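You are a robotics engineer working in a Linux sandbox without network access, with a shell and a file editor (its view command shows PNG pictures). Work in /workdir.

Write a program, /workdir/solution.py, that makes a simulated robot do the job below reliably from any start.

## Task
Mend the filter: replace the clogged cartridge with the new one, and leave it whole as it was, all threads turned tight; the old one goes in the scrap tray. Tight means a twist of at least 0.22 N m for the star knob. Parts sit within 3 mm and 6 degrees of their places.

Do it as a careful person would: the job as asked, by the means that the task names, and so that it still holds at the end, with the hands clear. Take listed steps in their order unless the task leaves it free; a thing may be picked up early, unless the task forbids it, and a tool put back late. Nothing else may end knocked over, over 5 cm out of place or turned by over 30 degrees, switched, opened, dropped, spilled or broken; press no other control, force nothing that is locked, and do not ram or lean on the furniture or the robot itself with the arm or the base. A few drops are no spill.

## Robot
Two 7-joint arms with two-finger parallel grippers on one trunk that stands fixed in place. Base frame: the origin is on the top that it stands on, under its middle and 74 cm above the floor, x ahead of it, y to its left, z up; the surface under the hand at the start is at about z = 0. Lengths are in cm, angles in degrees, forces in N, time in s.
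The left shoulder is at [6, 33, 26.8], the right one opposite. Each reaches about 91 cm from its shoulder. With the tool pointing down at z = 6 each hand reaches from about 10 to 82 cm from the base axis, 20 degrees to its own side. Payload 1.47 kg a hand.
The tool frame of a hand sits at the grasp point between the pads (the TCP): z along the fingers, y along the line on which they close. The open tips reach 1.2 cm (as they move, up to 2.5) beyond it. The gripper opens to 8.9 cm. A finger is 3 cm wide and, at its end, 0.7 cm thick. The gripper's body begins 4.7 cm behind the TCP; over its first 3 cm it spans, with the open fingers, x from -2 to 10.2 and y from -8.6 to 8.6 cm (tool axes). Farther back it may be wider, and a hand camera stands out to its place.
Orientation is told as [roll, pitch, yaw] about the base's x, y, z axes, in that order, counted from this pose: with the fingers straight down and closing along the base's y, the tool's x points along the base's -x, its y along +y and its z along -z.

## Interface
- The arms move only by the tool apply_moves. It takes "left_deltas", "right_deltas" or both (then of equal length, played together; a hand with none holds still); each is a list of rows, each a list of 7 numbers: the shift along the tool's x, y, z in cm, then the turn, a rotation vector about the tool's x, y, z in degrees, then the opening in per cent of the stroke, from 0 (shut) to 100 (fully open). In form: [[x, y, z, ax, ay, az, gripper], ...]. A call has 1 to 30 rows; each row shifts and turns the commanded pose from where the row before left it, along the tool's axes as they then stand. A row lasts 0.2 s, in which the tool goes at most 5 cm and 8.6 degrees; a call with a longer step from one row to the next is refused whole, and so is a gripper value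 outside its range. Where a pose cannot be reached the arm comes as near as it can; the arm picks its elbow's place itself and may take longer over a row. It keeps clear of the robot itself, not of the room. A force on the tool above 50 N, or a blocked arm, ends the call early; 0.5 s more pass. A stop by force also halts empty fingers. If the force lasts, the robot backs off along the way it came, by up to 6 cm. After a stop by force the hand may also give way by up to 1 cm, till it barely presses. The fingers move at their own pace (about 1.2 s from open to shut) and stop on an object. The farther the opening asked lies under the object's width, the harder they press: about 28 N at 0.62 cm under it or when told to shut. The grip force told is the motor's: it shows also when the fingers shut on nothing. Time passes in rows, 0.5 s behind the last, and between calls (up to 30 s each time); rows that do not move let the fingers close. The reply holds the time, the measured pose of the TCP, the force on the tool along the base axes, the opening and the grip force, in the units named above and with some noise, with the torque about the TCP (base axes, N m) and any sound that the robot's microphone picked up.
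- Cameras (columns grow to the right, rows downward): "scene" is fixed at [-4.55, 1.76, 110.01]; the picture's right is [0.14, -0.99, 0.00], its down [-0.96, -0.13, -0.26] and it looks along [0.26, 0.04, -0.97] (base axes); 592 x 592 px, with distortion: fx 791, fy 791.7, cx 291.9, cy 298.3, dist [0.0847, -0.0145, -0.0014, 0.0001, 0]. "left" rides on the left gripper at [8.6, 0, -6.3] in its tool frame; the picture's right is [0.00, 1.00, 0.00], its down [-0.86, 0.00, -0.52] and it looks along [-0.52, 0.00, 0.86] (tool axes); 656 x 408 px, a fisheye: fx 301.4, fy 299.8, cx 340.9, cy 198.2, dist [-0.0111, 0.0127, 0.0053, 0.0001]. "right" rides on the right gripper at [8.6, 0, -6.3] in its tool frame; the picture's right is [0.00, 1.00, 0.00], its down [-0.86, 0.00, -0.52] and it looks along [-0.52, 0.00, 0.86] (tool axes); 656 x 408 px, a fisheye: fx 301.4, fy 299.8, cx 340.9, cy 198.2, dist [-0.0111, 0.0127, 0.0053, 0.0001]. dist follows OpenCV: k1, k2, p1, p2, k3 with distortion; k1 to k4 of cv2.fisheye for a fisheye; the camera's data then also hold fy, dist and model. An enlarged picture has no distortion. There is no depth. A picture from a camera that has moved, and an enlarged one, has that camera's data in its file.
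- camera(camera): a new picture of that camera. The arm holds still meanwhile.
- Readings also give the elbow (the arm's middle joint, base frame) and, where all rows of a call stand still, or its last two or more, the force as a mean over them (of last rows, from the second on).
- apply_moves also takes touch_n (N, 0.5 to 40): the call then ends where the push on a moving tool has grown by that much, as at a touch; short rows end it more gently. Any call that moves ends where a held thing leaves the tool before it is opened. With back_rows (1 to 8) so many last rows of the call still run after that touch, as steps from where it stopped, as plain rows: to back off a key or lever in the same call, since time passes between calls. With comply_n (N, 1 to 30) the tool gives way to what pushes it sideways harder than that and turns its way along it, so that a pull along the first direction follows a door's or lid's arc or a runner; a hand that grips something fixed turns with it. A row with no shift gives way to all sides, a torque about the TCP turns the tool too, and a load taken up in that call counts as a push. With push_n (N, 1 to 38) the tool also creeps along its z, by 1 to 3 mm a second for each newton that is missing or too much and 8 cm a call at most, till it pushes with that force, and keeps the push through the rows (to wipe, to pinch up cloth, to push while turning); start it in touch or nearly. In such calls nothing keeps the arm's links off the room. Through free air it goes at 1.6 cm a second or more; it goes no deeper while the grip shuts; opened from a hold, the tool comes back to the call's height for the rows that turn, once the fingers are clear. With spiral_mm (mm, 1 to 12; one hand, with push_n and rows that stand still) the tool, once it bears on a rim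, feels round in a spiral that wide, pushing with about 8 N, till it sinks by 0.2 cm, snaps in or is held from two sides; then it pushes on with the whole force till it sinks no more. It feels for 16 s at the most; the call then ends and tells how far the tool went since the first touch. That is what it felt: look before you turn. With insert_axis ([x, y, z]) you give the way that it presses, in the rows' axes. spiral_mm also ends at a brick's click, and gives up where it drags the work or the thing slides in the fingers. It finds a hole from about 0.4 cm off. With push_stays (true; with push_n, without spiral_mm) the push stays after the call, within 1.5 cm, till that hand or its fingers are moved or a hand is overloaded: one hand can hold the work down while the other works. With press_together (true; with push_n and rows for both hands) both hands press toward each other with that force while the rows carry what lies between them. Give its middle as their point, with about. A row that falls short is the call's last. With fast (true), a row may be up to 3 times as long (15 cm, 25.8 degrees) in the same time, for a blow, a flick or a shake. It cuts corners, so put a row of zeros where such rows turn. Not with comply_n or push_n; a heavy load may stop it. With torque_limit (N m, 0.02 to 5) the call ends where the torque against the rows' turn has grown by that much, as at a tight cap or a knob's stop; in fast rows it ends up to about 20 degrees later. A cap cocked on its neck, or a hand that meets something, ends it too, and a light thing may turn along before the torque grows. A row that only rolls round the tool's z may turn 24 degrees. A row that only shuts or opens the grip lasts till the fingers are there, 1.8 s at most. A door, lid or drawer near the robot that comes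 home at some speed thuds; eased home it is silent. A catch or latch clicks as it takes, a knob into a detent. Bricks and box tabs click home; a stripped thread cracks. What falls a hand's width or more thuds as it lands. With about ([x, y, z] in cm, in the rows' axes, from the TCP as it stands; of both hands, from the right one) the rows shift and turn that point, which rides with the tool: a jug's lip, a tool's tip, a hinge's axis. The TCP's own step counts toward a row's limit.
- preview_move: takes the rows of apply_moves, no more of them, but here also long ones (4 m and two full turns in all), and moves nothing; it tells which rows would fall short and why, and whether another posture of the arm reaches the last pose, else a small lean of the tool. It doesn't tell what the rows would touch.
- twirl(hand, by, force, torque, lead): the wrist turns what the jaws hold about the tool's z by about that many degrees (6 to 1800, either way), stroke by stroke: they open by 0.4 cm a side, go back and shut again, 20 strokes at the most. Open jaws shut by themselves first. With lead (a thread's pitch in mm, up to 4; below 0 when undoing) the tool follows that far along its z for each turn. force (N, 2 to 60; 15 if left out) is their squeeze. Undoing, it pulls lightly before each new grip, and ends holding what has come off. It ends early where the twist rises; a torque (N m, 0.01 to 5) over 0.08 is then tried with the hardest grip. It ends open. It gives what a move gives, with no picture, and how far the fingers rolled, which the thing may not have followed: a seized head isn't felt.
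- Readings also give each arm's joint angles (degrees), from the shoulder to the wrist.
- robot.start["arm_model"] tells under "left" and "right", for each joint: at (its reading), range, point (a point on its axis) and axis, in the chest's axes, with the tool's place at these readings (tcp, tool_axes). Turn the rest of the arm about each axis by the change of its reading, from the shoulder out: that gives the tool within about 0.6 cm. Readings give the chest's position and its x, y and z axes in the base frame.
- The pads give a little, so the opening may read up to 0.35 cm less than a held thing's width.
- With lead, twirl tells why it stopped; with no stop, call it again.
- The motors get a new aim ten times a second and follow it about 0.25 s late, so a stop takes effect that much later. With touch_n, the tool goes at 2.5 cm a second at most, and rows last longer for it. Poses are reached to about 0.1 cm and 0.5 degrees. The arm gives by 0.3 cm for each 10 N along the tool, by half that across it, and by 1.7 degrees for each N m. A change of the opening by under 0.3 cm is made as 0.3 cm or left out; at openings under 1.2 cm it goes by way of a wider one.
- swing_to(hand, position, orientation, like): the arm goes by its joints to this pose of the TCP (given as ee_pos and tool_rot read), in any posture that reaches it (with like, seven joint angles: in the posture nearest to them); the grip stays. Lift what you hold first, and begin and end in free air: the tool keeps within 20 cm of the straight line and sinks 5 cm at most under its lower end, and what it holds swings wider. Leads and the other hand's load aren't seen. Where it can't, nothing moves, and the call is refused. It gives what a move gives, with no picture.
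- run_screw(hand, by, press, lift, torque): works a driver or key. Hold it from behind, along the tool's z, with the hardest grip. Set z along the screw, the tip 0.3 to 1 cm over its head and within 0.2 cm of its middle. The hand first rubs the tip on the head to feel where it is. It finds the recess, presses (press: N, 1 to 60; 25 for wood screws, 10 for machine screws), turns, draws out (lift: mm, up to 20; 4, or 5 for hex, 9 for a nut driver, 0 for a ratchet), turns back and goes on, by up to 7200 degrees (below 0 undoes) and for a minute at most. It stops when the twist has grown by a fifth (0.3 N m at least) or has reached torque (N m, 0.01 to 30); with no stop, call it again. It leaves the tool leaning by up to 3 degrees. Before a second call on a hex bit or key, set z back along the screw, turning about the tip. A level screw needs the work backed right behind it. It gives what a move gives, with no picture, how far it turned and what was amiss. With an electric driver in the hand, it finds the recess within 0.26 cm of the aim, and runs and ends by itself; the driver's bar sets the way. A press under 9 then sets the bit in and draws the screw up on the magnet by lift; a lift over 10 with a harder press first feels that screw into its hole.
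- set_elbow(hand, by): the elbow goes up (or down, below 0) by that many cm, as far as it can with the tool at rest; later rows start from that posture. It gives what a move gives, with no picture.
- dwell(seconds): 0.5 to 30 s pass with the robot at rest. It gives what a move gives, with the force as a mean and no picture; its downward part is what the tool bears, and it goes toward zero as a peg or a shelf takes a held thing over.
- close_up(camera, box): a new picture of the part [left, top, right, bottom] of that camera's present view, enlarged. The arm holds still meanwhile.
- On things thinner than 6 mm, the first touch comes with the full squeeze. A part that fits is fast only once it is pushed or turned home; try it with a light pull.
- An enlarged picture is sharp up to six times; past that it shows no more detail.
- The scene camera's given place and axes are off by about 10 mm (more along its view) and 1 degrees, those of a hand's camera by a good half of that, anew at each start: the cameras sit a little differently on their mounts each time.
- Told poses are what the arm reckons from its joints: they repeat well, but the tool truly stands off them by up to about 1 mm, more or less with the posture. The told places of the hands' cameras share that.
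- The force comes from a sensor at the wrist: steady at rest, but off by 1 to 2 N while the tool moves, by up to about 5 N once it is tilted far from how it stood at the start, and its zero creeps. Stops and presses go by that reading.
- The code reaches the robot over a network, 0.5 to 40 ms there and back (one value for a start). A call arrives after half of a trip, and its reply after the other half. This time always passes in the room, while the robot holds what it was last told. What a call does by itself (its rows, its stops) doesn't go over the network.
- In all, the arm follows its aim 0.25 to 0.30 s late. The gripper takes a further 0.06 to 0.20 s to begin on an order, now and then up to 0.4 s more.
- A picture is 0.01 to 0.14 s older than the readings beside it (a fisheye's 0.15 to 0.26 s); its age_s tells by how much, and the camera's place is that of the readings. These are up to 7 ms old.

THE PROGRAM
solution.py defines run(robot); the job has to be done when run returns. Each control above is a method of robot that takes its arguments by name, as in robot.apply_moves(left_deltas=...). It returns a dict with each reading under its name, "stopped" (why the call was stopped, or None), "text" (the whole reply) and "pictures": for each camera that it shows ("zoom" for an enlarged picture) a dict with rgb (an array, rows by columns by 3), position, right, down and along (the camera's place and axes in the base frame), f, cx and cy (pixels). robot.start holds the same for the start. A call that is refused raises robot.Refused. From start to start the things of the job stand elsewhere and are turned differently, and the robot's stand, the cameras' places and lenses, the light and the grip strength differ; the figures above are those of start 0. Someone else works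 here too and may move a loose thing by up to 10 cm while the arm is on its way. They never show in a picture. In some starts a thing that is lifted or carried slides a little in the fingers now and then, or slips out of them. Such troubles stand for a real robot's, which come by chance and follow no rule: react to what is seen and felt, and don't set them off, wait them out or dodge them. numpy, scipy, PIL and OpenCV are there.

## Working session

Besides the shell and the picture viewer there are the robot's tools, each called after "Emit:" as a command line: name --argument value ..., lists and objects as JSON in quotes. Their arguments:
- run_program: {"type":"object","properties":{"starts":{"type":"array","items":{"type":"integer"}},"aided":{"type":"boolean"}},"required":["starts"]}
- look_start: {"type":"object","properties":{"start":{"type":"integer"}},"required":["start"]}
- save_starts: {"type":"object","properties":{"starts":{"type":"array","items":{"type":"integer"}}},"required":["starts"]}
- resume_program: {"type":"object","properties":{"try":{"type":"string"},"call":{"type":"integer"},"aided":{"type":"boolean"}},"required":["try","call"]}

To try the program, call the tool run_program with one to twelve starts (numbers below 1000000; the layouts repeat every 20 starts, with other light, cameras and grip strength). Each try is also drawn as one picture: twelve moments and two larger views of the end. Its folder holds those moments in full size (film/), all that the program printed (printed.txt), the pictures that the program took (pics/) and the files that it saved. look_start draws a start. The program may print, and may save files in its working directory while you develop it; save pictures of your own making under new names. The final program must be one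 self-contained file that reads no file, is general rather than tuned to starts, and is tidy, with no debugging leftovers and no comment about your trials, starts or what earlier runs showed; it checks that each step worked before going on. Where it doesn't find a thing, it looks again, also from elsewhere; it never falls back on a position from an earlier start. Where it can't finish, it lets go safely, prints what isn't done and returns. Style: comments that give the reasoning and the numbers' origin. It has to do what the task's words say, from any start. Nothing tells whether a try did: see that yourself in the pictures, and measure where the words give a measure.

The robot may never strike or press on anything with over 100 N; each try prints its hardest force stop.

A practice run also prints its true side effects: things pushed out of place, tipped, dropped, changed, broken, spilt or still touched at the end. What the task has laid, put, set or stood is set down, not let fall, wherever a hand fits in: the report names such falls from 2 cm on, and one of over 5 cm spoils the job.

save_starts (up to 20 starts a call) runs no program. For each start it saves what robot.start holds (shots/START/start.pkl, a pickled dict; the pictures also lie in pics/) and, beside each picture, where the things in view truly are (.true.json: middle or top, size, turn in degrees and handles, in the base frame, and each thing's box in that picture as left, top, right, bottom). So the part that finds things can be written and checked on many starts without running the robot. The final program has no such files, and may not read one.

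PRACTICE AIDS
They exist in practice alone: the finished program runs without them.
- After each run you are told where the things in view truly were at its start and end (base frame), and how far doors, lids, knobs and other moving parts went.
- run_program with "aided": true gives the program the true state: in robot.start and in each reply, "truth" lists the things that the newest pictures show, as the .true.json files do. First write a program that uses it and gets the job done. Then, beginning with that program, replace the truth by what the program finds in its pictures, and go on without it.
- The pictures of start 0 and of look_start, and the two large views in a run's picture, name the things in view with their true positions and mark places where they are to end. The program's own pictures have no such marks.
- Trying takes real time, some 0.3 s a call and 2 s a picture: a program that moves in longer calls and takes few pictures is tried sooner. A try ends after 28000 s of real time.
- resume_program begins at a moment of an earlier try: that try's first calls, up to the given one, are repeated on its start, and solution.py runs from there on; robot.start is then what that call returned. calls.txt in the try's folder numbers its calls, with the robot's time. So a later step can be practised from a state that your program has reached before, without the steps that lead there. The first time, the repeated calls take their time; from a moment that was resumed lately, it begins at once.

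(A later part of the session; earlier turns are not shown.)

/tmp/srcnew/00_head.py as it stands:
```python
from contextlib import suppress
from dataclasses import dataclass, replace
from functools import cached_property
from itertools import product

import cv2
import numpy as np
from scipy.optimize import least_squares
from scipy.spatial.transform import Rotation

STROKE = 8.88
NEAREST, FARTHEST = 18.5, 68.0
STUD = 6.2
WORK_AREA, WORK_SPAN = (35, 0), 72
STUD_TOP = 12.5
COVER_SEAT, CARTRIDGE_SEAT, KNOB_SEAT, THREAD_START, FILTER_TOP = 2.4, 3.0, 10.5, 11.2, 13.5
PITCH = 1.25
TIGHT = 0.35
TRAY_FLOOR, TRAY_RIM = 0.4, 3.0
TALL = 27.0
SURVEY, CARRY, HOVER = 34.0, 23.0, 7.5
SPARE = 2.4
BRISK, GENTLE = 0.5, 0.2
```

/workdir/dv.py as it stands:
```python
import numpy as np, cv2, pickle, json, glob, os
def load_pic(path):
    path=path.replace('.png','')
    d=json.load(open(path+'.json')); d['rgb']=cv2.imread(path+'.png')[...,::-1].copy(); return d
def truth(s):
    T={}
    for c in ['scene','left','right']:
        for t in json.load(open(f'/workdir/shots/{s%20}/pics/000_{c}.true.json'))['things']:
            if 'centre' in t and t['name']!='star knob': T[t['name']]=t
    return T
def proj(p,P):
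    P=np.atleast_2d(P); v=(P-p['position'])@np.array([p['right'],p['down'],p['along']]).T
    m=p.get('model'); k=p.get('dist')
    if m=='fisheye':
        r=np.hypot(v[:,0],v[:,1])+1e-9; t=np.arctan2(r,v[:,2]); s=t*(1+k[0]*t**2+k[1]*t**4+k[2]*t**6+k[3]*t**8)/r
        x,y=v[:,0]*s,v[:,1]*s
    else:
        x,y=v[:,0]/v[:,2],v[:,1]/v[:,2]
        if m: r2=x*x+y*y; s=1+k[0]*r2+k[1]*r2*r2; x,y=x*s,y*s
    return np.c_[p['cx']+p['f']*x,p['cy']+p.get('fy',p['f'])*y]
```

```bash
cd /workdir; ls; wc -l src/*.py; cat dev.py; cat build.sh; cat mkres.py; cat r1.py
```

```text
build.sh
cal.pkl
cal.py
d1.py
dev.py
dl.py
dv.py
e1.py
e2.py
e3.py
e4.py
e5.py
e6.py
e7.py
e8.py
ed.py
ev
exp1.py
fl
fs.py
g1.py
g2.py
g3.py
geo.py
hg.py
hs.py
hv.py
ik.py
k1.py
lg
lib0.py
mk.py
mkres.py
mont.py
old
ov.py
p1.py
p2.py
p3.py
p4.py
pc.py
pics
r1.py
rc
reach.py
runs
sc.py
shots
sl.py
solution.py
src
start0
t1.py
t10.py
t11.py
t2.py
t3.py
t4.py
t5.py
t6.py
t7.py
t8.py
t9.py
tc.py
tf.py
tg.py
th.py
th2.py
th3.py
th4.py
th5.py
th6.py
th7.py
th8.py
tk.pkl
tk.py
tk2.py
tk3.py
tk4.py
tl
v
   53 src/00_head.py
  171 src/10_view.py
  217 src/20_shape.py
  176 src/30_parts.py
   95 src/35_bench.py
  210 src/40_hand.py
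  101 src/45_plan.py
  472 src/50_work.py
  302 src/60_job.py
 1797 total


# ---- development logging (not part of the final program)
import functools, time as _time, traceback, pickle as _pk
_LOG = open("log.txt", "a")
_S = {"d": 0, "t": 0, "n": 0, "truth": None}
def _f(x):
    if isinstance(x, np.ndarray): return str(np.round(x, 2).tolist()) if x.size <= 4 else (f"tool({yaw_of(x):.0f})" if x.shape == (3, 3) else "arr")
    if isinstance(x, Pose): return f"P{np.round(x.foot, 2).tolist()} tilt {x.tilt:.1f} spin {heading(x.axes[:, 2] if 20<x.tilt<160 else x.axes[:, 0]):.0f}"
    if isinstance(x, Item): return x.name.split()[1]
    if isinstance(x, Kind): return x.colours[0]
    if isinstance(x, Hand): return x.side
    if isinstance(x, Grasp): return f"G({x.hand.side} h{x.grip.height} turn {x.turn} lean {x.lean})"
    if isinstance(x, Spot): return f"S({_f(x.place)} yaw {x.yaw:.0f} tilt {x.tilt} most {x.most_lean})"
    if isinstance(x, (float, np.floating)): return f"{x:.2f}"
    if isinstance(x, (list, tuple)): return "(" + ", ".join(map(_f, x[:4])) + ")"
    if isinstance(x, (View,)) or callable(x): return "."
    return str(x)[:150]
def _log(*a): _LOG.write(f"{_S['t']:6.1f} #{_S['n']:<3d} p{_S.get('p',2):<3d} " + " " * _S["d"] + " ".join(map(str, a)) + "\n"); _LOG.flush()
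def _wrap(f, name, skip, enter=True):
    @functools.wraps(f)
    def g(*a, **k):
        s = name + "(" + ", ".join([_f(x) for x in a[skip:]] + [f"{n}={_f(v)}" for n, v in k.items()]) + ")"
        if enter: _log(s)
        _S["d"] += 1
        try: r = f(*a, **k)
        except BaseException as e:
            _S["d"] -= 1; _log("!!", name, type(e).__name__, e); raise
        _S["d"] -= 1
        extra = ""
        if name == "check_load": extra = "held " + _f(a[0].held) + f" lean {np.degrees(np.arctan2(a[0].held.axes[0,2],-a[0].held.axes[2,2])):.1f} gap {a[0].hand.gap}"
        if name == "calibrate": extra = _f(a[0].body) + " " + str(a[0].hand.mount.round(2))
        if name in ("fit_fallen", "fit_lying") and _S["truth"]:
            c = r[0](UP * a[1].height / 2); T = [t for t in _S["truth"] if "centre" in t]
            if T:
                t = min(T, key=lambda t: np.linalg.norm(t["centre"] - c)); extra = f"TRUE {t['name'][:6]} off {_f(c - t['centre'])} tilt {t['tilt']}"
        if name == "spot_tray": extra = _f(a[0].tray)
        if name in ("feel_down", "twirl", "swing"): extra = _f(a[0].position) + f" gap {a[0].gap} rolled {a[0].reply.get('fingers rolled','')}"
        if r is not None or extra or not enter: _log(name if enter else s, "->", _f(r), extra)
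        return r
    return g
for _c, _ns, _e in ((Worker, "park nudge search search_tray pick lower set_down set_aside let_go", True), (Worker, "check_load spot_tray choose_grasp free_spot close_on", False),
                (Mender, "calibrate survey unscrew scrap_old put_in_tray fit_load fit_part screw_knob_on tighten_both", True),
                (Mender, "well_held is_seated is_in_tray", False), (Hand, "swing twirl feel_down", False)):
    for _n in _ns.split():
        if hasattr(_c, _n): setattr(_c, _n, _wrap(getattr(_c, _n), _n, 1, _e))
for _n in ("fit_standing", "fit_held", "fit_lying", "fit_fallen"):
    globals()[_n] = _wrap(globals()[_n], _n, 2 if _n == "fit_fallen" else 9, False)
def _dump(m):
    P = lambda p: p and (p.foot, p.axes)
    _pk.dump(dict(mount={h.side: h.mount for h in m.hands}, bodies={h.side: P(b) for h, b in m.bodies.items()}, bare=m.bench.bare, red=m.bench.red,
                  arm=m.robot.start['arm_model'], tray=m.tray, items=[P(i.pose) for i in m.items], hand=m.hand and m.hand.side,
                  lens={h.side: ({k: v for k, v in h.lens.items() if k != "rgb"}, h.lens_tool) for h in m.hands}), open(f"state_{_S['n']}.pkl", "wb"))
def _dumping(f):
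    def g(self, *a, **k):
        _dump(self); return f(self, *a, **k)
    return g
for _n in ("search", "pick", "unscrew", "fit_load"): setattr(Mender, _n, _dumping(getattr(Mender, _n)))
_INJECT = 0
_mi = Mender.__init__
def _minit(self, robot):
    _mi(self, robot); _S["m"] = self
    _S["rng"] = np.random.default_rng(int(abs(robot.start["chest position"][0] * 1e4 + robot.start["right_ee_pos"][0] * 1e3 + robot.start["pictures"].get("scene", {"position": [1]})["position"][0] * 1e5)) + _INJECT)
    _S["left"] = {}
Mender.__init__ = _minit
def _inject(k):
    """Drop each item at most once, after a random number of carried rows."""
    m = _S.get("m")
    if not m or not m.load or not m.hand.load_width: return k
    key = m.hand.side + "_deltas"; rows = k[key]; name = m.load.name
    left = _S["left"].setdefault(name, int(_S["rng"].uniform(3, 200 if m.load.kind in (KNOB, COVER) else 90)))
    _S["left"][name] = left - len(rows)
    if not 0 < left <= len(rows): return k
    wide = min(100, 100 * (m.hand.load_width + 0.8) / STROKE); Z = [0] * 6
    head = rows[:max(0, min(left, 22) - 3)] + [r[:6] + [wide] for r in rows[max(0, min(left, 22) - 3):min(left, 22)]]
    _log("INJECT", name)
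    return {key: head + [Z + [wide], Z + [wide], Z + [0], Z + [0]]}
class _Robot:
    def __init__(s, r): s.r = r; s.start = r.start; s.Refused = r.Refused
    def __getattr__(s, n):
        def g(**k):
            _S["n"] += 1
            if n == "apply_moves" and _INJECT: k = _inject(k)
            r = getattr(s.r, n)(**k); _S["t"] = r.get("time", _S["t"])
            if n in ("camera", "close_up"): _S["p"] = _S.get("p", 2) + 1
            if n == "set_elbow": _log("elbow", r[k["hand"] + "_joint angles"])
            if n == "close_up" and _S.get("m") and "truth" in r: _S["truth"] = r["truth"]
            st = r.get("stopped")
            if st and "as much as was asked" not in st and n != "twirl": _log("STOP", n, st[:300])
            for l in r["text"].split("\n"):
                if any(w in l for w in ("sound", "heard", "thud", "click", "crack")) : _log("SOUND", l[:200])
            return r
        return g
_run = run
def run(robot):
    global print
    _p = print
    def print(*a): _log("PRINT", *a); _p(*a)
    try: _run(_Robot(robot))
    except Exception:
        _log(traceback.format_exc()); raise
    _log("END cpu", _time.process_time())
#!/bin/bash
# build.sh [final | N (inject seed)]
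cd /workdir; cat src/*.py > solution.py; [ "$1" = final ] || sed "s/^_INJECT = 0/_INJECT = ${1:-0}/" dev.py >> solution.py
python -c "exec(open('solution.py').read().replace('open(\"log.txt\", \"a\")','None'))" && wc -l solution.py
"""mkres.py RUN CALL body.py -> solution.py for a resume: rebuilds the Mender's state."""
import sys,glob,re,base64,pickle,zlib,os
for f in sorted(glob.glob('/workdir/src/*.py')): exec(open(f).read())
from dv import *
run_,call,body=sys.argv[1],int(sys.argv[2]),sys.argv[3]
S=[f for f in glob.glob(f'runs/{run_}/state_*.pkl') if int(f.split('_')[-1][:-4])<=call]
if S: st=pickle.load(open(max(S,key=lambda f:int(f.split('_')[-1][:-4])),'rb'))
else:
    L=open(f'runs/{run_}/log.txt').read().split('\n'); st={'mount':{},'bodies':{},'items':[None]*5,'hand':None}
    pics=sorted(glob.glob(f'runs/{run_}/pics/*.png')); b=Bench()
    for l in L:
        m=re.search(r'p(\d+) +calibrate -> None P\[(.*?)\] tilt 0.0 spin (\S+) \[(.*)\]',l)
        if m:
            side=[p for p in pics[int(m[1]):] if 'zoom' not in p][0].split('_')[-1][:-4]
            st['mount'][side]=np.array(m[4].split(),float); st['bodies'][side]=(eval(m[2]),turned(UP*float(m[3])))
        m=re.search(r'spot_tray.*True (\[.*\])',l)
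        if m: st['tray']=np.array(eval(m[1]))
    for p in [p for p in pics[4:40] if 'zoom' not in p][:9]: b.survey(View(load_pic(p),st['mount'][p.split('_')[-1][:-4]]))
    st['bare'],st['red']=b.bare,b.red
blob=base64.b64encode(zlib.compress(pickle.dumps(st))).decode()
src=''.join(open(f).read() for f in sorted(glob.glob('src/*.py')))+open('dev.py').read()
src+=f'''
import base64,zlib
def _run(robot):
    st=_pk.loads(zlib.decompress(base64.b64decode("{blob}")))
    _S["n"]={call}
    lens=_pk.loads(zlib.decompress(base64.b64decode(_LENS)))
    robot.start=dict(robot.start); robot.start["pictures"]={{s:lens[s][0] for s in lens}}
    if "arm_model" not in robot.start: robot.start["arm_model"]=_pk.loads(zlib.decompress(base64.b64decode(_ARM)))
    robot.start["pictures"]["scene"]={{"position":[_S["n"]]}}; m=Mender(robot); H={{h.side:h for h in m.hands}}
    for s,h in H.items():
        h.lens,h.lens_tool=lens[s]
        h.lens["rgb"]=np.zeros((408,656,3),np.uint8)
        if s in st["mount"]: h.mount=st["mount"][s]
        if s in st["bodies"]: m.body=m.bodies[h]=Pose(*st["bodies"][s])
    m.bench.bare,m.bench.red,m.tray=st["bare"],st["red"],st["tray"]
    for it,p in zip(m.items,st["items"]): it.pose=p and Pose(*p)
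    m.hand=H.get(st["hand"])
    body(m,H,robot)
'''
lens={}
s0=pickle.load(open(f'shots/{int(run_.split("start")[1])%20}/start.pkl','rb'))
if 'lens' in st: lens=st['lens']
else:
    class R: start=s0
    for s in('left','right'):
        h=Hand(R,s); lens[s]=({k:v for k,v in h.lens.items() if k!='rgb'},h.lens_tool)
src+='_ARM="'+base64.b64encode(zlib.compress(pickle.dumps(st.get('arm',s0['arm_model'])))).decode()+'"\n'
src+='_LENS="'+base64.b64encode(zlib.compress(pickle.dumps(lens))).decode()+'"\n'+open(body).read()
open('solution.py','w').write(src)
def body(m,H,robot):
    k=m.knobs[1]; m.search(k,np.array([31.,20.5,23])); m.nudge(k); m.bring(k,m.set_aside,m.body.foot); m.stand_back()
```

```bash
cd /workdir; cat src/00_head.py src/10_view.py src/20_shape.py
```

```text
"""Mend the filter: both star knobs and the cover off, the clogged cartridge into the scrap tray,
the new one onto its seat, the cover and the knobs on again, and the knobs tight.

Each part is measured with a hand's camera, by laying its edges on those of an enlarged picture:
before it is gripped, while it is held and after it is let go. So a part that was moved, has slid
in the fingers or has fallen is noticed, looked for, stood upright and taken anew.

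Lengths are in cm and angles in degrees, in the base frame. The sizes of the parts and of the
filter are as measured on them; where they stand is found in the pictures.
"""
import re
from contextlib import suppress
from dataclasses import dataclass, field, replace
from functools import cache, cached_property
from itertools import product

import cv2
import numpy as np
from scipy.optimize import least_squares
from scipy.spatial.distance import cdist
from scipy.spatial.transform import Rotation

# The robot
STROKE = 8.88                       # the gripper's full opening
TIP, FINGER = 2.5, 1.5              # how far the shut tips reach past the TCP; half their width
NEAREST, FARTHEST = 18.5, 68.0      # the ring round a shoulder that fingers reach pointing down
WORK_AREA, WORK_SPAN = (35, 0), 72  # the middle and half width of a square round both rings
# Leaning back farther, the camera comes down to the bench with the tips; leaning forward
# farther, the wrist no longer passes over the filter. Between them they stand a lying part up.
LEAST_LEAN, MOST_LEAN = -40, 45

# The filter: how far its studs stand from its axis, and heights over the bench
STUD, STUD_TOP, FILTER_TOP = 6.2, 12.5, 13.5
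COVER_SEAT, CARTRIDGE_SEAT, KNOB_SEAT = 2.4, 3.0, 10.5
BLOCK = np.array([7.5, 4.0, COVER_SEAT])  # half the length and width of its body, and its top
THREAD_START = 11.2                 # where a knob's foot comes to rest before it is turned
PITCH = 1.25                        # of the studs' M8 thread, in mm
# Twists in N m: a good margin over the 0.22 asked for, yet under the 0.5 where the pads slip
SNUG, TIGHT = 0.35, 0.45

# The other things on the bench
TRAY_FLOOR, TRAY_RIM = 0.4, 3.0
TALL = 27.0                         # the leaflet on its easel

# Moving about
SURVEY = 34.0                       # the TCP's height for a wide view
CARRY = 23.0                        # its least in travel: the gripper's body clears the leaflet
HOVER = 7.5                         # over a grip: the tips clear the part, the camera sees it all
SPARE = 2.4                         # how much wider than a part the fingers open round it
NUDGE = 6.0                         # how far a part is pushed that lies too near something
BRISK, GENTLE = 0.5, 0.2            # cm a row going down: through free air, and onto a seat


# --------------------------------------------------------------------------
# Poses and pictures
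# --------------------------------------------------------------------------

UP = np.array([0.0, 0.0, 1.0])
FINGERS_DOWN = np.diag([-1.0, 1.0, -1.0])  # the tool's axes at roll, pitch, yaw = 0


class Trouble(Exception):
    """A step failed in a way that trying again will not put right."""


class Blocked(Trouble):
    """An arm did not get to a pose."""


class Slipped(Exception):
    """What the hand held has left it."""


def wrap(angle, period=360.0):
    return (angle + period / 2) % period - period / 2


def heading(vector):
    return np.degrees(np.arctan2(vector[1], vector[0]))


def direction(angle):
    return np.array([np.cos(np.radians(angle)), np.sin(np.radians(angle)), 0.0])


def unit(vector):
    return vector / np.linalg.norm(vector, axis=-1, keepdims=True)


def at_height(point, z):
    return np.array([point[0], point[1], z], float)


def apart(a, b):
    """The level distance between places."""
    return np.linalg.norm(np.asarray(a)[..., :2] - np.asarray(b)[..., :2], axis=-1)


def turned(rotation_vector):
    return Rotation.from_rotvec(rotation_vector, degrees=True).as_matrix()


def turn_of(matrix):
    return Rotation.from_matrix(matrix).as_rotvec(degrees=True)


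def tool_down(yaw, lean=0.0):
    """Fingers down, the camera on the side away from yaw; lean raises the camera."""
    return turned(UP * yaw) @ FINGERS_DOWN @ turned([0, lean, 0])


def yaw_of(tool):
    """The yaw of a tool, from its closing line, which stays level when it leans."""
    return wrap(heading(tool[:, 1]) - 90)


def lean_of(tool):
    return np.degrees(np.arctan2(tool[2, 0], -tool[2, 2]))


def along_sight(eye, point, z):
    """Where the line of sight through a point meets the height z."""
    return eye + (point - eye) * (z - eye[2]) / (point[2] - eye[2])


class View:
    """A picture with its camera. mount corrects the camera's told place (cm) and
    turn (degrees), both in the camera's own axes."""

    def __init__(self, picture, mount=np.zeros(6)):
        told = np.array([picture["right"], picture["down"], picture["along"]], float)
        self.picture = picture
        self.fingers = None  # the TCP, the tool's axes and the opening, where they hide a load
        self.rgb = picture["rgb"]
        self.position = np.array(picture["position"]) + mount[:3] @ told
        self.axes = turned(mount[3:]) @ told

    def project(self, points):
        """Base-frame points (..., 3) to pixels (..., 2); far outside if behind."""
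        lens = self.picture
        x, y, z = np.moveaxis((points - self.position) @ self.axes.T, -1, 0)
        if lens.get("model") == "fisheye":
            r = np.hypot(x, y) + 1e-9
            angle = np.arctan2(r, z)
            scale = angle * np.polyval([*lens["dist"][::-1], 1], angle ** 2) / r
            hidden = angle > 1.05  # the fisheye's image circle ends near 62 degrees
        else:
            scale = 1 / np.maximum(z, 1e-3)
            r2 = (x * x + y * y) * scale ** 2
            hidden = r2 > 9
            if "dist" in lens:
                hidden = r2 > 1  # beyond the picture, where the polynomial folds back
                scale = scale * (1 + lens["dist"][0] * r2 + lens["dist"][1] * r2 ** 2)
        pixels = np.stack([lens["cx"] + lens["f"] * x * scale,
                           lens["cy"] + lens.get("fy", lens["f"]) * y * scale], -1)
        return np.where(hidden[..., None], -1e4, pixels)

    def shows(self, pixels, margin=2):
        rows, columns = self.rgb.shape[:2]
        return ((pixels >= margin) & (pixels <= np.array([columns, rows]) - 1 - margin)).all(-1)

    def is_behind_fingers(self, points):
        """Each line of sight is tried at some depths within the fingers' width. A finger is
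        0.7 cm thick at its tip, and thickens by a quarter of the way toward its knuckle."""
        if self.fingers is None:
            return np.zeros(len(points), bool)
        position, tool, gap = self.fingers
        eye, sights = (self.position - position) @ tool, (points - self.position) @ tool
        shares = (np.linspace(-FINGER, FINGER, 5)[:, None] - eye[0]) / sights[:, 0]
        _, y, z = np.moveaxis(eye + shares[..., None] * sights, -1, 0)
        depth = np.abs(y) - gap / 2
        return ((np.abs(shares - 0.5) < 0.5) & (z < TIP) & (depth > 0) & (depth < 0.7 + (TIP - z) / 4)).any(0)

    def from_above(self, image, plan, z):
        """The image as it would look from straight above if all of it lay at height z."""
        return sample(image, self.project(plan.points(z)))

    @cached_property
    def colours(self):
        """Masks by hue and saturation. Whatever the light, the bench top stays near hue
        190 and saturation 0.5, the cover near hue 222 and the tray near hue 0."""
        smooth = cv2.GaussianBlur(self.rgb, (0, 0), 0.8).astype(np.float32) / 255
        hue, saturation, value = cv2.split(cv2.cvtColor(smooth, cv2.COLOR_RGB2HSV))
        bench = (hue > 165) & (hue < 206) & (saturation > 0.32) & (value > 0.12)
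        level = np.median(value[bench]) if bench.any() else 0.5
        masks = {
            "bench": bench & (value > 0.4 * level),
            "blue": (hue > 210) & (hue < 245) & (saturation > 0.45) & (value > 0.3 * level),
            "red": (np.abs(wrap(hue)) < 12) & (saturation > 0.35) & (value > 0.3 * level),
            "tan": (hue > 13) & (hue < 65) & (saturation > 0.12) & (value > 0.15 * level),
            "pale": (saturation < 0.27) & (value > 0.85 * level),
            "dark": (saturation < 0.33) & (value < 0.85 * level) | (value < 0.4 * level),
        }
        return {name: mask.astype(np.float32) for name, mask in masks.items()}

    def mask(self, colours):
        return np.max([self.colours[name] for name in colours], axis=0)


def sample(image, pixels):
    """The image at a 2-D array of pixels, interpolated; 0 outside."""
    pixels = pixels.astype(np.float32)
    return cv2.remap(image, pixels[..., 0], pixels[..., 1], cv2.INTER_LINEAR)


class Plan:
    """A square of the bench as a grid: x runs along the columns, y along the rows."""

    def __init__(self, centre, half, cell):
        self.cell = cell
        self.corner = np.array(centre[:2], float) - half
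        steps = np.arange(round(2 * half / cell) + 1)
        self.places = self.place(np.dstack(np.meshgrid(steps, steps)))

    def points(self, z):
        return np.dstack([self.places, np.full(self.places.shape[:2], z)])

    def place(self, cells):
        return self.corner + np.asarray(cells) * self.cell

    def cells(self, places):
        return (np.asarray(places)[..., :2] - self.corner) / self.cell


# --------------------------------------------------------------------------
# Measuring a part: its edges are laid on those in a picture
# --------------------------------------------------------------------------

class Pose:
    """Where a part is: the middle of its foot, and its axes (z through its top)."""

    def __init__(self, foot, axes=np.eye(3)):
        self.foot, self.axes = np.array(foot, float), axes

    def __call__(self, points):
        return self.foot + np.asarray(points) @ self.axes.T

    @property
    def tilt(self):
        return np.degrees(np.arccos(np.clip(self.axes[2, 2], -1, 1)))

    @property
    def spin(self):
        return heading(self.axes[:, 0])

    def upright(self, z):
        """Stood straight, with its foot at the height z."""
        return Pose(at_height(self.foot, z), turned(UP * self.spin))

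    def shifted(self, shift):
        return Pose(self.foot + shift, self.axes)

    def turned_about(self, pivot, rotation):
        """Turned about a point of its own."""
        axes = rotation @ self.axes
        return Pose(self(pivot) - axes @ pivot, axes)

    def spun(self, angle):
        return Pose(self.foot, self.axes @ turned(UP * angle))

    def seen_from(self, position, axes):
        return Pose((self.foot - position) @ axes, axes.T @ self.axes)

    def carried_by(self, position, axes):
        return Pose(position + axes @ self.foot, axes @ self.axes)


def ring(radius, count, x=0.0, lobe=0.0):
    """A circle, or with lobe a star of six lobes."""
    angles = np.linspace(0, 2 * np.pi, count, endpoint=False)
    radii = radius + lobe * np.cos(6 * angles)
    return np.c_[x + radii * np.cos(angles), radii * np.sin(angles), np.zeros(count)]


def oblong(half_length, half_width):
    along, across = np.linspace(-half_length, half_length, 50), np.linspace(-half_width, half_width, 10)
    half = np.r_[np.c_[along, np.full(50, -half_width)], np.c_[np.full(8, half_length), across[1:-1]]]
    return np.c_[np.r_[half, -half], np.zeros(2 * len(half))]


def edge(outline, z, *faces):
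    """Edge points along a closed, anticlockwise outline at a height, as rows of point,
    tangent and the normals of the one or two faces that meet there."""
    points = outline + UP * z
    tangents = unit(np.roll(points, -1, 0) - np.roll(points, 1, 0))
    upward = np.broadcast_to(UP, points.shape)
    normals = {"outside": np.cross(tangents, UP), "above": upward, "below": -upward}
    return np.stack([points, tangents, normals[faces[0]], normals[faces[-1]]], 1)


def wall(outline, low, high, count):
    """The like for the upright lines between the facets of a wall."""
    facets = np.cross(unit(np.roll(outline, -1, 0) - outline), UP)
    upward = np.broadcast_to(UP, outline.shape)
    return np.concatenate([np.stack([outline + UP * z, upward, facets, np.roll(facets, 1, 0)], 1)
                           for z in np.linspace(low, high, count)])


class Shape:
    """A part's creases, which show if either of their faces does; its contours, which show
    only against the background; the discs (height, radius, which of its colours) that hide what
    is behind them; and the turn about its axis after which it looks the same (0 if it is round)."""

    def __init__(self, creases, contours, discs, period=0):
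        self.edges, self.discs, self.period = np.concatenate(creases + contours), np.array(discs), period
        self.is_crease = np.arange(len(self.edges)) < sum(map(len, creases))
        self.inside = np.concatenate([ring(0.7 * radius, 12) + UP * z for z, radius, _ in discs])

    def crossings(self, points, sights):
        """For each point and disc, the share of the way to the eye at which the disc is in
        the line of sight, or -1."""
        shares = (self.discs[:, 0] - points[:, 2:]) / (sights[:, 2:] + 1e-9)
        through = apart(points[:, None] + shares[..., None] * sights[:, None], [0, 0]) < self.discs[:, 1]
        return np.where(through & (shares < 1), shares, -1)

    def tones(self, view, pose):
        """Which of its colours shows in front of each of its inside points."""
        sights = (view.position - pose.foot) @ pose.axes - self.inside
        return self.discs[self.crossings(self.inside, sights).argmax(1), 2].astype(int)

    def span(self, pose):
        """The heights of its lowest and highest point."""
        heights = pose(self.edges[:, 0])[:, 2]
        return heights.min(), heights.max()

    def outline(self, view, pose):
        """The edge points that show at a pose, with their pixels and normals in the picture."""
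        points, tangents, face, other_face = np.moveaxis(self.edges, 1, 0)
        sight = (view.position - pose.foot) @ pose.axes - points
        one, other = (sight * face).sum(1) > 0, (sight * other_face).sum(1) > 0
        seen = np.where(self.is_crease, one | other, one ^ other) & (self.crossings(points, sight) < 1e-3).all(1)
        points, tangents = points[seen], tangents[seen]
        pixels = view.project(pose(points))
        along = view.project(pose(points + 0.01 * tangents)) - pixels + 1e-9
        inside = view.shows(pixels) & ~view.is_behind_fingers(pose(points))
        return points[inside], pixels[inside], unit(along[inside, ::-1] * [1, -1])


class EdgeFit:
    """Finds the pose at which a shape's edges lie on those of a picture. The part turns
    about its point pivot, and is about as far off as the place near."""

    def __init__(self, view, kind, pivot, near):
        self.view, self.kind, self.shape, self.pivot = view, kind, kind.shape, pivot
        ends = view.project(near + np.outer([0, 0.1], view.axes[0]))
        self.scale = 10 * np.linalg.norm(ends[1] - ends[0])  # pixels to the cm at the part
        self.coarse, self.fine = self.slopes(0.07), self.slopes(0.02)

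    def slopes(self, blur):
        """How the three colours change per cm across and down the blurred picture. The
        logarithm makes an edge on the black knob count like one on the white cap."""
        smooth = cv2.GaussianBlur(np.log(self.view.rgb.astype(np.float32) + 25), (0, 0),
                                  max(0.8, blur * self.scale))
        return [cv2.Sobel(smooth, cv2.CV_32F, *order, scale=self.scale / 8) for order in ((1, 0), (0, 1))]

    @staticmethod
    def strength(slopes, pixels, normals):
        across, down = (sample(slope, pixels) for slope in slopes)
        return np.linalg.norm(across * normals[..., :1] + down * normals[..., 1:], axis=-1)

    def fill(self, pose, shifts=np.zeros((1, 3))):
        """For each shift of a pose, the share of the part that shows in the right colour."""
        points, tones = pose(self.shape.inside), self.shape.tones(self.view, pose)
        seen, pixels = ~self.view.is_behind_fingers(points), self.view.project(points + shifts[:, None])
        return sum(sample(self.view.colours[name], pixels) @ (seen & (tones == tone))
                   for tone, name in enumerate(self.kind.colours)) / max(seen.sum(), 1)

    def slide(self, pose, shifts):
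        """The best of these shifts of a pose, with its rough merit."""
        points, _, normals = self.shape.outline(self.view, pose)
        if len(points) < 20:
            return -np.inf, pose
        pixels = self.view.project(pose(points[::2]) + shifts[:, None])
        merits = (np.tanh(self.strength(self.coarse, pixels, normals[::2]) / 1.5) - 0.5).sum(1)
        merits += 40 * self.fill(pose, shifts)
        return merits.max(), pose.shifted(shifts[merits.argmax()])

    def refine(self, guess, leeway, frame):
        """Draw each edge point to the nearest strong edge, in an ever narrower band. The part
        may shift and turn by about leeway along the axes of frame (0 holds it), and spin.
        Gives the pose, the share of its edges that the picture bears out, and how many there are."""
        leeway = np.r_[leeway, self.shape.period]
        step, free = np.zeros(7), np.flatnonzero(leeway)

        def pose_at(values):
            step[free] = values
            return (guess.spun(step[6]).turned_about(self.pivot, turned(frame @ step[3:6]))
                    .shifted(frame @ step[:3]))

        def gaps(values):
            return ((self.view.project(pose_at(values)(points)) - found) * normals).sum(1) / self.scale

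        values = step[free]
        for band in (0.25, 0.15, 0.1, 0.06, 0.06):
            points, pixels, normals = self.shape.outline(self.view, pose_at(values))
            if len(points) < 20:
                return guess, 0, 1000
            offsets = np.linspace(-band, band, 41)
            lines = pixels[:, None] + self.scale * offsets[:, None] * normals[:, None]
            strength = self.strength(self.fine, lines, normals[:, None])
            peaks = np.arange(len(points)), (strength * np.exp(-(offsets / band) ** 2)).argmax(1)
            found, weight = lines[peaks], np.tanh(strength[peaks] / 2.5)
            # Edges are good to about 0.2 mm; those farther off belong to something else.
            values = least_squares(lambda v: np.r_[gaps(v) * weight / 0.02, v / leeway[free]],
                                   values, loss="soft_l1", x_scale=leeway[free], max_nfev=8).x
        # Points that pile up, as on a circle seen edge-on, count as one.
        counts = 1 / np.exp(-(cdist(pixels, pixels) / self.scale * 40 / self.kind.height) ** 2).sum(1)
        support = np.average(weight * np.exp(-(gaps(values) / 0.04) ** 2), weights=counts)
        return pose_at(values), support, counts.sum()

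    def best(self, groups, shifts, leeway, frame=np.eye(3), steadiness=0):
        """The pose that explains most of the picture, and the share of its edges borne out;
        none counts where the part's colour is lacking. Guesses come in groups, and the most
        promising of each are followed up, as is the very first just as it is. Each of the
        first 5 degrees by which a pose tilts away from that one costs it steadiness points,
        and so does sinking into the bench."""
        kind, starts = self.kind, [groups[0][0]]
        for guesses in groups:
            tries = sorted((self.slide(guess, shifts) for guess in guesses), key=lambda one: -one[0])
            starts += [pose for _, pose in tries[:max(3, 10 // len(groups))]]

        def merit(fit):
            pose, support, count = fit
            tilt = np.degrees(np.linalg.norm(pose.axes[:, 2] - starts[0].axes[:, 2]))
            return ((support - 0.9 * kind.sure) * count + (15 + 100 * kind.least_fill) * self.fill(pose)[0]
                    - steadiness * min(tilt, 5) - 20 * max(0, -0.6 - self.shape.span(pose)[0]))

        pose, support, _ = max((self.refine(pose, leeway, frame) for pose in starts), key=merit)
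        return pose, support * (self.fill(pose)[0] >= kind.least_fill)


def spread(reach, step):
    """Steps to both sides, the smallest first."""
    count = int(np.ceil(reach / step))
    return np.array(sorted(np.arange(-count, count + 1) * step, key=abs))


def grid(first, second, axes=np.eye(3)[:2]):
    return np.array(list(product(first, second))) @ axes
```

```bash
cd /workdir; cat src/30_parts.py src/35_bench.py
```

```text
# --------------------------------------------------------------------------
# The parts, and how they are found in a picture
# --------------------------------------------------------------------------

@dataclass(frozen=True)
class Grip:
    """Where the fingers can close on a part."""
    height: float           # of the TCP, along the part's axis from its foot
    width: float
    tilts: tuple            # the least and the greatest tilt of the part at which it serves
    endwise: bool = False   # whether they close along that axis instead of across it
    clear: float = 0.1      # how far the tips stay above the part's lowest point


@dataclass(frozen=True)
class Kind:
    """A kind of part. Heights count from its foot."""
    shape: Shape
    colours: tuple      # the masks in which it shows
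    top: tuple          # the height and radius of its round top
    middle: float       # the height about which its colour gathers, however it lies
    height: float
    reach: float        # how far it stands out from its axis
    grip: Grip          # by which it is fitted
    other_grips: tuple  # for where it has fallen over
    rests: tuple        # the tilts at which it can rest on a level top
    propped: tuple      # more tilts to try, for where it leans on something
    sure: float         # the share of its edges that a picture must bear out
    least_fill: float = 0  # the share of it that shows in its colour, even in the hand's shadow

    def box(self, pose, margin):
        """The corners of a box that holds the part with some room to spare."""
        across = self.top[1] + margin
        return pose(list(product((-self.reach - margin, self.reach + margin), (-across, across),
                                 (-margin, self.height + margin))))

    def spins(self, pose, step):
        return [pose.spun(angle) for angle in spread(self.shape.period / 2, step)]


def cover_shape():
    """Blue on blue shows poorly, so of the lid only the contours and the holes count."""
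    lid, bar, head, bowl = ring(3.7, 60), oblong(7.4, 1.2), ring(1.25, 20), ring(3.35, 30)
    beside, beyond = np.abs(lid[:, 1]) > 1.5, np.abs(bar[:, 0]) > 3.8
    return Shape([edge(ring(0.55, 16, x), 8.1, "above") for x in (-STUD, STUD)],
                 [edge(lid, 7.95, "outside", "above")[beside], edge(lid, 7.3, "outside", "below")[beside],
                  edge(bar, 8.0, "outside", "above")[beyond], edge(bar, 7.45, "outside", "below")[beyond],
                  edge(head, 10.45, "outside", "above"), wall(head, 9.2, 10.3, 4),
                  edge(bowl, 0, "outside", "below"), wall(bowl, 0.5, 6.5, 8)],
                 discs=[(8.0, 3.6, 0), (10.4, 1.2, 0)], period=180)


def knob_shape():
    """A black star on a brass hub, with a bore through both."""
    star, hub = ring(1.586, 60, lobe=0.193), ring(0.925, 36)
    return Shape([edge(star, 3.0, "outside", "above"), edge(star, 1.68, "outside", "below"),
                  edge(ring(0.42, 36), 3.0, "above"), edge(hub, 0, "outside", "below"),
                  edge(ring(0.42, 36), 0, "below")],
                 [wall(hub, 0.1, 1.6, 10), wall(star, 1.9, 2.8, 5)],
                 discs=[(0.0, 0.9, 1), (0.8, 0.9, 1), (1.68, 1.5, 0), (2.3, 1.38, 0), (3.0, 1.38, 0)], period=60)


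def cartridge_shape():
    """Pleats between two caps."""
    cap = ring(2.5, 60)
    return Shape([edge(cap, 6.3, "outside", "above"), edge(cap, 5.68, "outside"),
                  edge(cap, 0.7, "outside"), edge(cap, 0, "outside", "below")],
                 [wall(cap, 0.15, 0.55, 2), wall(cap, 5.85, 6.2, 2), wall(ring(2.35, 30), 1, 5.4, 16)],
                 discs=[(0.5, 2.4, 0), (5.9, 2.4, 0)])


# The grips are high enough that the tips clear the bench (knob) and the lid (cover), and that the
# gripper's body clears the studs (cartridge). A knob on its head is taken by its hub.
KNOB = Kind(knob_shape(), ("dark", "tan"), top=(3.0, 1.5), middle=2.0, height=3.0, reach=1.8,
            grip=Grip(2.8, 3.4, (0, 130)),
            other_grips=(Grip(0.6, 1.85, (130, 180), clear=1.45), Grip(1.5, 3.0, (45, 130), endwise=True)),
            rests=(0, 65, 90, 180), propped=(20,), sure=0.58)
COVER = Kind(cover_shape(), ("blue",), top=(8.1, 3.7), middle=8.0, height=10.5, reach=7.4,
             grip=Grip(10.8, 2.5, (0, 110)), other_grips=(Grip(2.5, 6.7, (45, 180)),),
             rests=(0, 88, 135), propped=(18,), sure=0.33, least_fill=0.5)
NEW = Kind(cartridge_shape(), ("pale",), top=(6.4, 2.5), middle=3.2, height=6.4, reach=2.5,
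           grip=Grip(5.5, 4.9, (0, 135)),
           other_grips=(Grip(3.2, 4.75, (45, 135)), Grip(0.9, 4.9, (45, 180)),
                        Grip(3.2, 6.4, (45, 135), endwise=True)),
           rests=(0, 90, 180), propped=(18, 36, 54, 72), sure=0.56)
OLD = replace(NEW, colours=("tan",))
SURE_IN_HAND = 0.56             # the share of its edges for any part that is held
FREE = [3, 3, 0.5, 10, 10, 20]  # the leeway of a part that lies loose, along and about x, y and z


def disc(radius, cell):
    """A round window for filters on a plan."""
    steps = np.sort(spread(radius, cell))
    return (np.hypot(*np.meshgrid(steps, steps)) <= radius).astype(np.uint8)


def sightings(view, kind, z, lead):
    """Points at which a part of this kind may show if it rests at the height z, the likeliest
    first: its colours gather in a patch of its size, with bench round it, and near a lead."""
    plan = Plan(WORK_AREA, WORK_SPAN, 0.4)
    height, radius = kind.top
    mask, bench = (view.from_above(view.mask(colours), plan, z + height)
                   for colours in (kind.colours, ["bench"]))
    size = radius / plan.cell
    patch = cv2.GaussianBlur(mask, (0, 0), 0.6 * size) - cv2.GaussianBlur(mask, (0, 0), 1.5 * size)
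    bench = cv2.GaussianBlur(bench, (0, 0), 6 / plan.cell)
    peaks = (patch == cv2.dilate(patch, disc(radius, plan.cell))) & (patch > 0.1) & (bench > 0.1)
    merit = patch + bench - (0 if lead is None else apart(plan.places, lead) / 100)
    return list(plan.points(z + height)[peaks][np.argsort(-merit[peaks])])


def fit_standing(view, kind, guess, reach, rise):
    """The pose of a part that stands within reach of a guess, and within rise of its height."""
    top, steps = UP * kind.top[0], spread(reach, 0.15)
    return EdgeFit(view, kind, top, guess(top)).best([kind.spins(guess, 6)], grid(steps, steps), [3, 3, rise, 0, 0, 0])


def on_its_side(kind):
    """A knob that lies shows much the same edges whichever way it points, so its colours count."""
    return replace(kind, least_fill=0.5) if kind is KNOB else kind


def fit_lying(view, kind, guess, reach):
    """The like for a part that does not stand straight. It may have rolled, and its tilt is
    in doubt if it was seen from afar."""
    middle, steps = UP * kind.middle, spread(reach, 0.15)
    groups = [[guess] + [pose for pose in kind.spins(guess, 10)[1:] if kind.shape.span(pose)[0] > -1],
              [guess.turned_about(middle, turned(12 * direction(angle))) for angle in range(0, 360, 45)]]
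    return EdgeFit(view, on_its_side(kind), middle, guess(middle)).best(groups, grid(steps, steps), FREE)


def fit_fallen(view, kind, point, floors):
    """The pose of a part that shows at a point, and rests in any way on one of these heights.
    Of its spins only those are tried that bring it lowest."""
    middle, steps = UP * kind.middle, spread(1.3 + kind.reach / 3, 0.2)

    def guesses(tilt):
        poses = kind.spins(Pose([0, 0, 0], turned([tilt, 0, 0])), 10)
        rises = [pose(middle)[2] - kind.shape.span(pose)[0] for pose in poses]
        bearings = np.linspace(0, 360, 1 + int((18 + 6 * kind.reach) * np.sin(np.radians(tilt))), endpoint=False)
        for (pose, rise), floor, bearing in product(zip(poses, rises), floors, bearings):
            if rise < min(rises) + 0.07:
                axes = turned(UP * bearing) @ pose.axes
                yield Pose(along_sight(view.position, point, floor + rise) - axes @ middle, axes)

    groups = [list(guesses(tilt)) for tilt in kind.rests + kind.propped]
    pose, _ = EdgeFit(view, on_its_side(kind), middle, point).best(groups, grid(steps, steps), FREE)
    return fit_lying(view, kind, pose, 0.45)


def right_way_round(view, kind, pose):
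    """A cartridge's ends differ only by the hole in its foot, 2.1 cm wide, whose rim makes an
    edge of 4 or more where the plain top has 1 at most. Where no end shows, the pose stays."""
    other = pose.turned_about(UP * kind.middle, turned(180 * pose.axes[:, 0]))
    for foot_first, top_first in ((pose, other), (other, pose)):
        if not kind.shape.period and unit(foot_first.foot - view.position) @ foot_first.axes[:, 2] > 0.25:
            fit = EdgeFit(view, kind, UP * kind.middle, foot_first.foot)
            rims = view.project(foot_first([ring(radius, 36) for radius in np.linspace(0.8, 1.3, 11)]))
            normals = unit((np.roll(rims, -1, 1) - np.roll(rims, 1, 1))[..., ::-1] * [1, -1] + 1e-9)
            return foot_first if np.median(fit.strength(fit.fine, rims, normals).max(0)) > 2.2 else top_first
    return pose


def fit_held(view, kind, guess, pivot, tool, swing):
    """The pose of a part whose point pivot was between the pads. There it can only slide
    along the tool's x and z, swing about its y, and spin. Colours fail in the hand's shadow,
    and a chamfer can pass for a swing of a few degrees, so that takes clear evidence."""
    kind = replace(kind, sure=SURE_IN_HAND, least_fill=0)
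    spins = [guess.spun(angle) for angle in spread(min(kind.shape.period, 24), 6)]
    swings = [pose.turned_about(pivot, turned(tool[:, 1] * angle))
              for angle, pose in product(spread(swing, 6)[1:], spins)]
    shifts = grid(spread(swing / 40, 0.15), np.arange(-0.4, 2.1, 0.15), tool.T[[0, 2]])
    return EdgeFit(view, kind, pivot, guess(pivot)).best([spins, swings], shifts, [1, 0.2, 2, 0.3, 15, 0],
                                                         tool, steadiness=1.5)


# --------------------------------------------------------------------------
# The bench: where there is room, and where the tray is
# --------------------------------------------------------------------------

@cache
def hand_outline(gap):
    """Points of the underside of the hand at an opening, in the tool's axes and at most 1 cm
    apart. Its parts are given by the x of both ends, their half width and their z."""
    parts = [(-FINGER, FINGER, gap / 2 + 0.9, 2.3),         # the finger tips
             (-FINGER, FINGER, gap / 2 + 3, -3),            # their knuckles
             (-FINGER, FINGER, gap / 2 + 5, -4 - gap / 4),  # their links
             (-3.2, 3.2, 5, -4.7),                          # the gripper's body
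             (-5.3, -3.2, 2, -8.5),                         # the box on its back
             (7, 10.5, 2, -6.8),                            # the camera
             (-6, 6, 6, -17)]                               # the wrist
    return np.array([(x, y, z) for near, far, side, z in parts
                     for x in np.linspace(near, far, int(far - near) + 2)
                     for y in np.linspace(-side, side, int(2 * side) + 2)])


class Bench:
    """What the hands' pictures have shown of the bench top."""

    def __init__(self):
        self.plan = Plan(WORK_AREA, WORK_SPAN, 1.0)
        self.bare = np.zeros(self.plan.places.shape[:2], bool)
        self.red = self.bare.copy()

    def survey(self, view):
        """Specks of the right colour, as on the leaflet, do not count."""
        for seen, colour, z in ((self.bare, "bench", 0), (self.red, "red", TRAY_RIM / 2)):
            share = view.from_above(view.colours[colour], self.plan, z)
            seen |= cv2.morphologyEx(share, cv2.MORPH_OPEN, np.ones((5, 5))) > 0.9

    def relief(self, item):
        """How high an item stands on each cell: its edges, with the gaps between them filled."""
        points, heights = item.pose(item.kind.shape.edges[:, 0]), np.zeros(self.bare.shape, np.float32)
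        columns, rows = np.clip(np.round(self.plan.cells(points)), 0, len(heights) - 1).astype(int).T
        np.maximum.at(heights, (rows, columns), points[:, 2])
        return cv2.morphologyEx(heights, cv2.MORPH_CLOSE, disc(2.3, self.plan.cell))

    def heights(self, body, items, without=None):
        """How high things may stand on each cell, given the filter's body and the items.
        What has never been seen bare is taken for tall, unless it is a small patch."""
        along, across = np.abs(np.moveaxis((self.plan.places - body.foot[:2]) @ body.axes[:2, :2], -1, 0))
        unseen = ~self.bare & ~self.red & ((along > 12) | (across > 7))
        if without:
            unseen &= self.room(self.relief(without) > 0) > 2
        unseen = cv2.morphologyEx(unseen.astype(np.uint8), cv2.MORPH_OPEN, np.ones((3, 3)))
        tall = cv2.morphologyEx(unseen, cv2.MORPH_OPEN, disc(6, self.plan.cell))
        layers = [
            (np.hypot(along - STUD, across) < 1.3, STUD_TOP),
            ((along < 8) & (across < 4.4) | (along < 10.5) & (across < 1.5), COVER_SEAT),  # block, ports
            ((along < 8.2) & (across < 6), 0.7),  # the plate under it
            # A tall thing's patch takes in the bench that it hides, so its border counts as lower.
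            (tall > 0, np.minimum(NEW.height + 3 * self.room(tall == 0), TALL)),
            (self.room(~self.red) > 3.5, TRAY_FLOOR),
            (self.red, TRAY_RIM),
            (unseen > 0, NEW.height),
        ]
        return np.max([np.select(*zip(*layers), 0).astype(np.float32),
                       *(self.relief(item) for item in items if item is not without)], axis=0)

    def under(self, values, places):
        """The values of the cells at these places."""
        return sample(values, self.plan.cells(places).reshape(1, -1, 2)).reshape(np.shape(places)[:-1])

    def crowding(self, heights, points):
        """A cost for how these points dip into things: a deep dip anywhere is likely to be a
        touch, and where there is no way without one, the fewer the better."""
        dips = np.maximum(self.under(heights, points) - points[:, 2], 0)
        return 25 * min(dips.max(), 2) + 50 * dips.mean()

    def tallest(self, heights, start, end, radius):
        """The greatest height within a radius of the straight way."""
        return self.under(cv2.dilate(heights, disc(radius, self.plan.cell)), np.linspace(start, end, 40)).max()

    def room(self, taken):
        """For each cell, how far it is to the nearest that is taken."""
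        return self.plan.cell * cv2.distanceTransform((~taken).astype(np.uint8), cv2.DIST_L2, 5)

    def depth_in(self, cells):
        """For each cell, how far it lies inside the hull of the largest patch of these. The
        hull bridges what the fingers or the things on it hide."""
        patches, _ = cv2.findContours(cells.astype(np.uint8), cv2.RETR_EXTERNAL, cv2.CHAIN_APPROX_SIMPLE)
        inside = np.zeros(cells.shape, np.uint8)
        if patches:
            cv2.fillConvexPoly(inside, cv2.convexHull(max(patches, key=cv2.contourArea)), 1)
        return self.room(inside == 0) - self.plan.cell / 2

    def tray_room(self, view):
        """How far each cell lies inside the tray, the one large red thing, in this picture."""
        return self.depth_in(view.from_above(view.colours["red"], self.plan, TRAY_RIM / 2) > 0.5)
```

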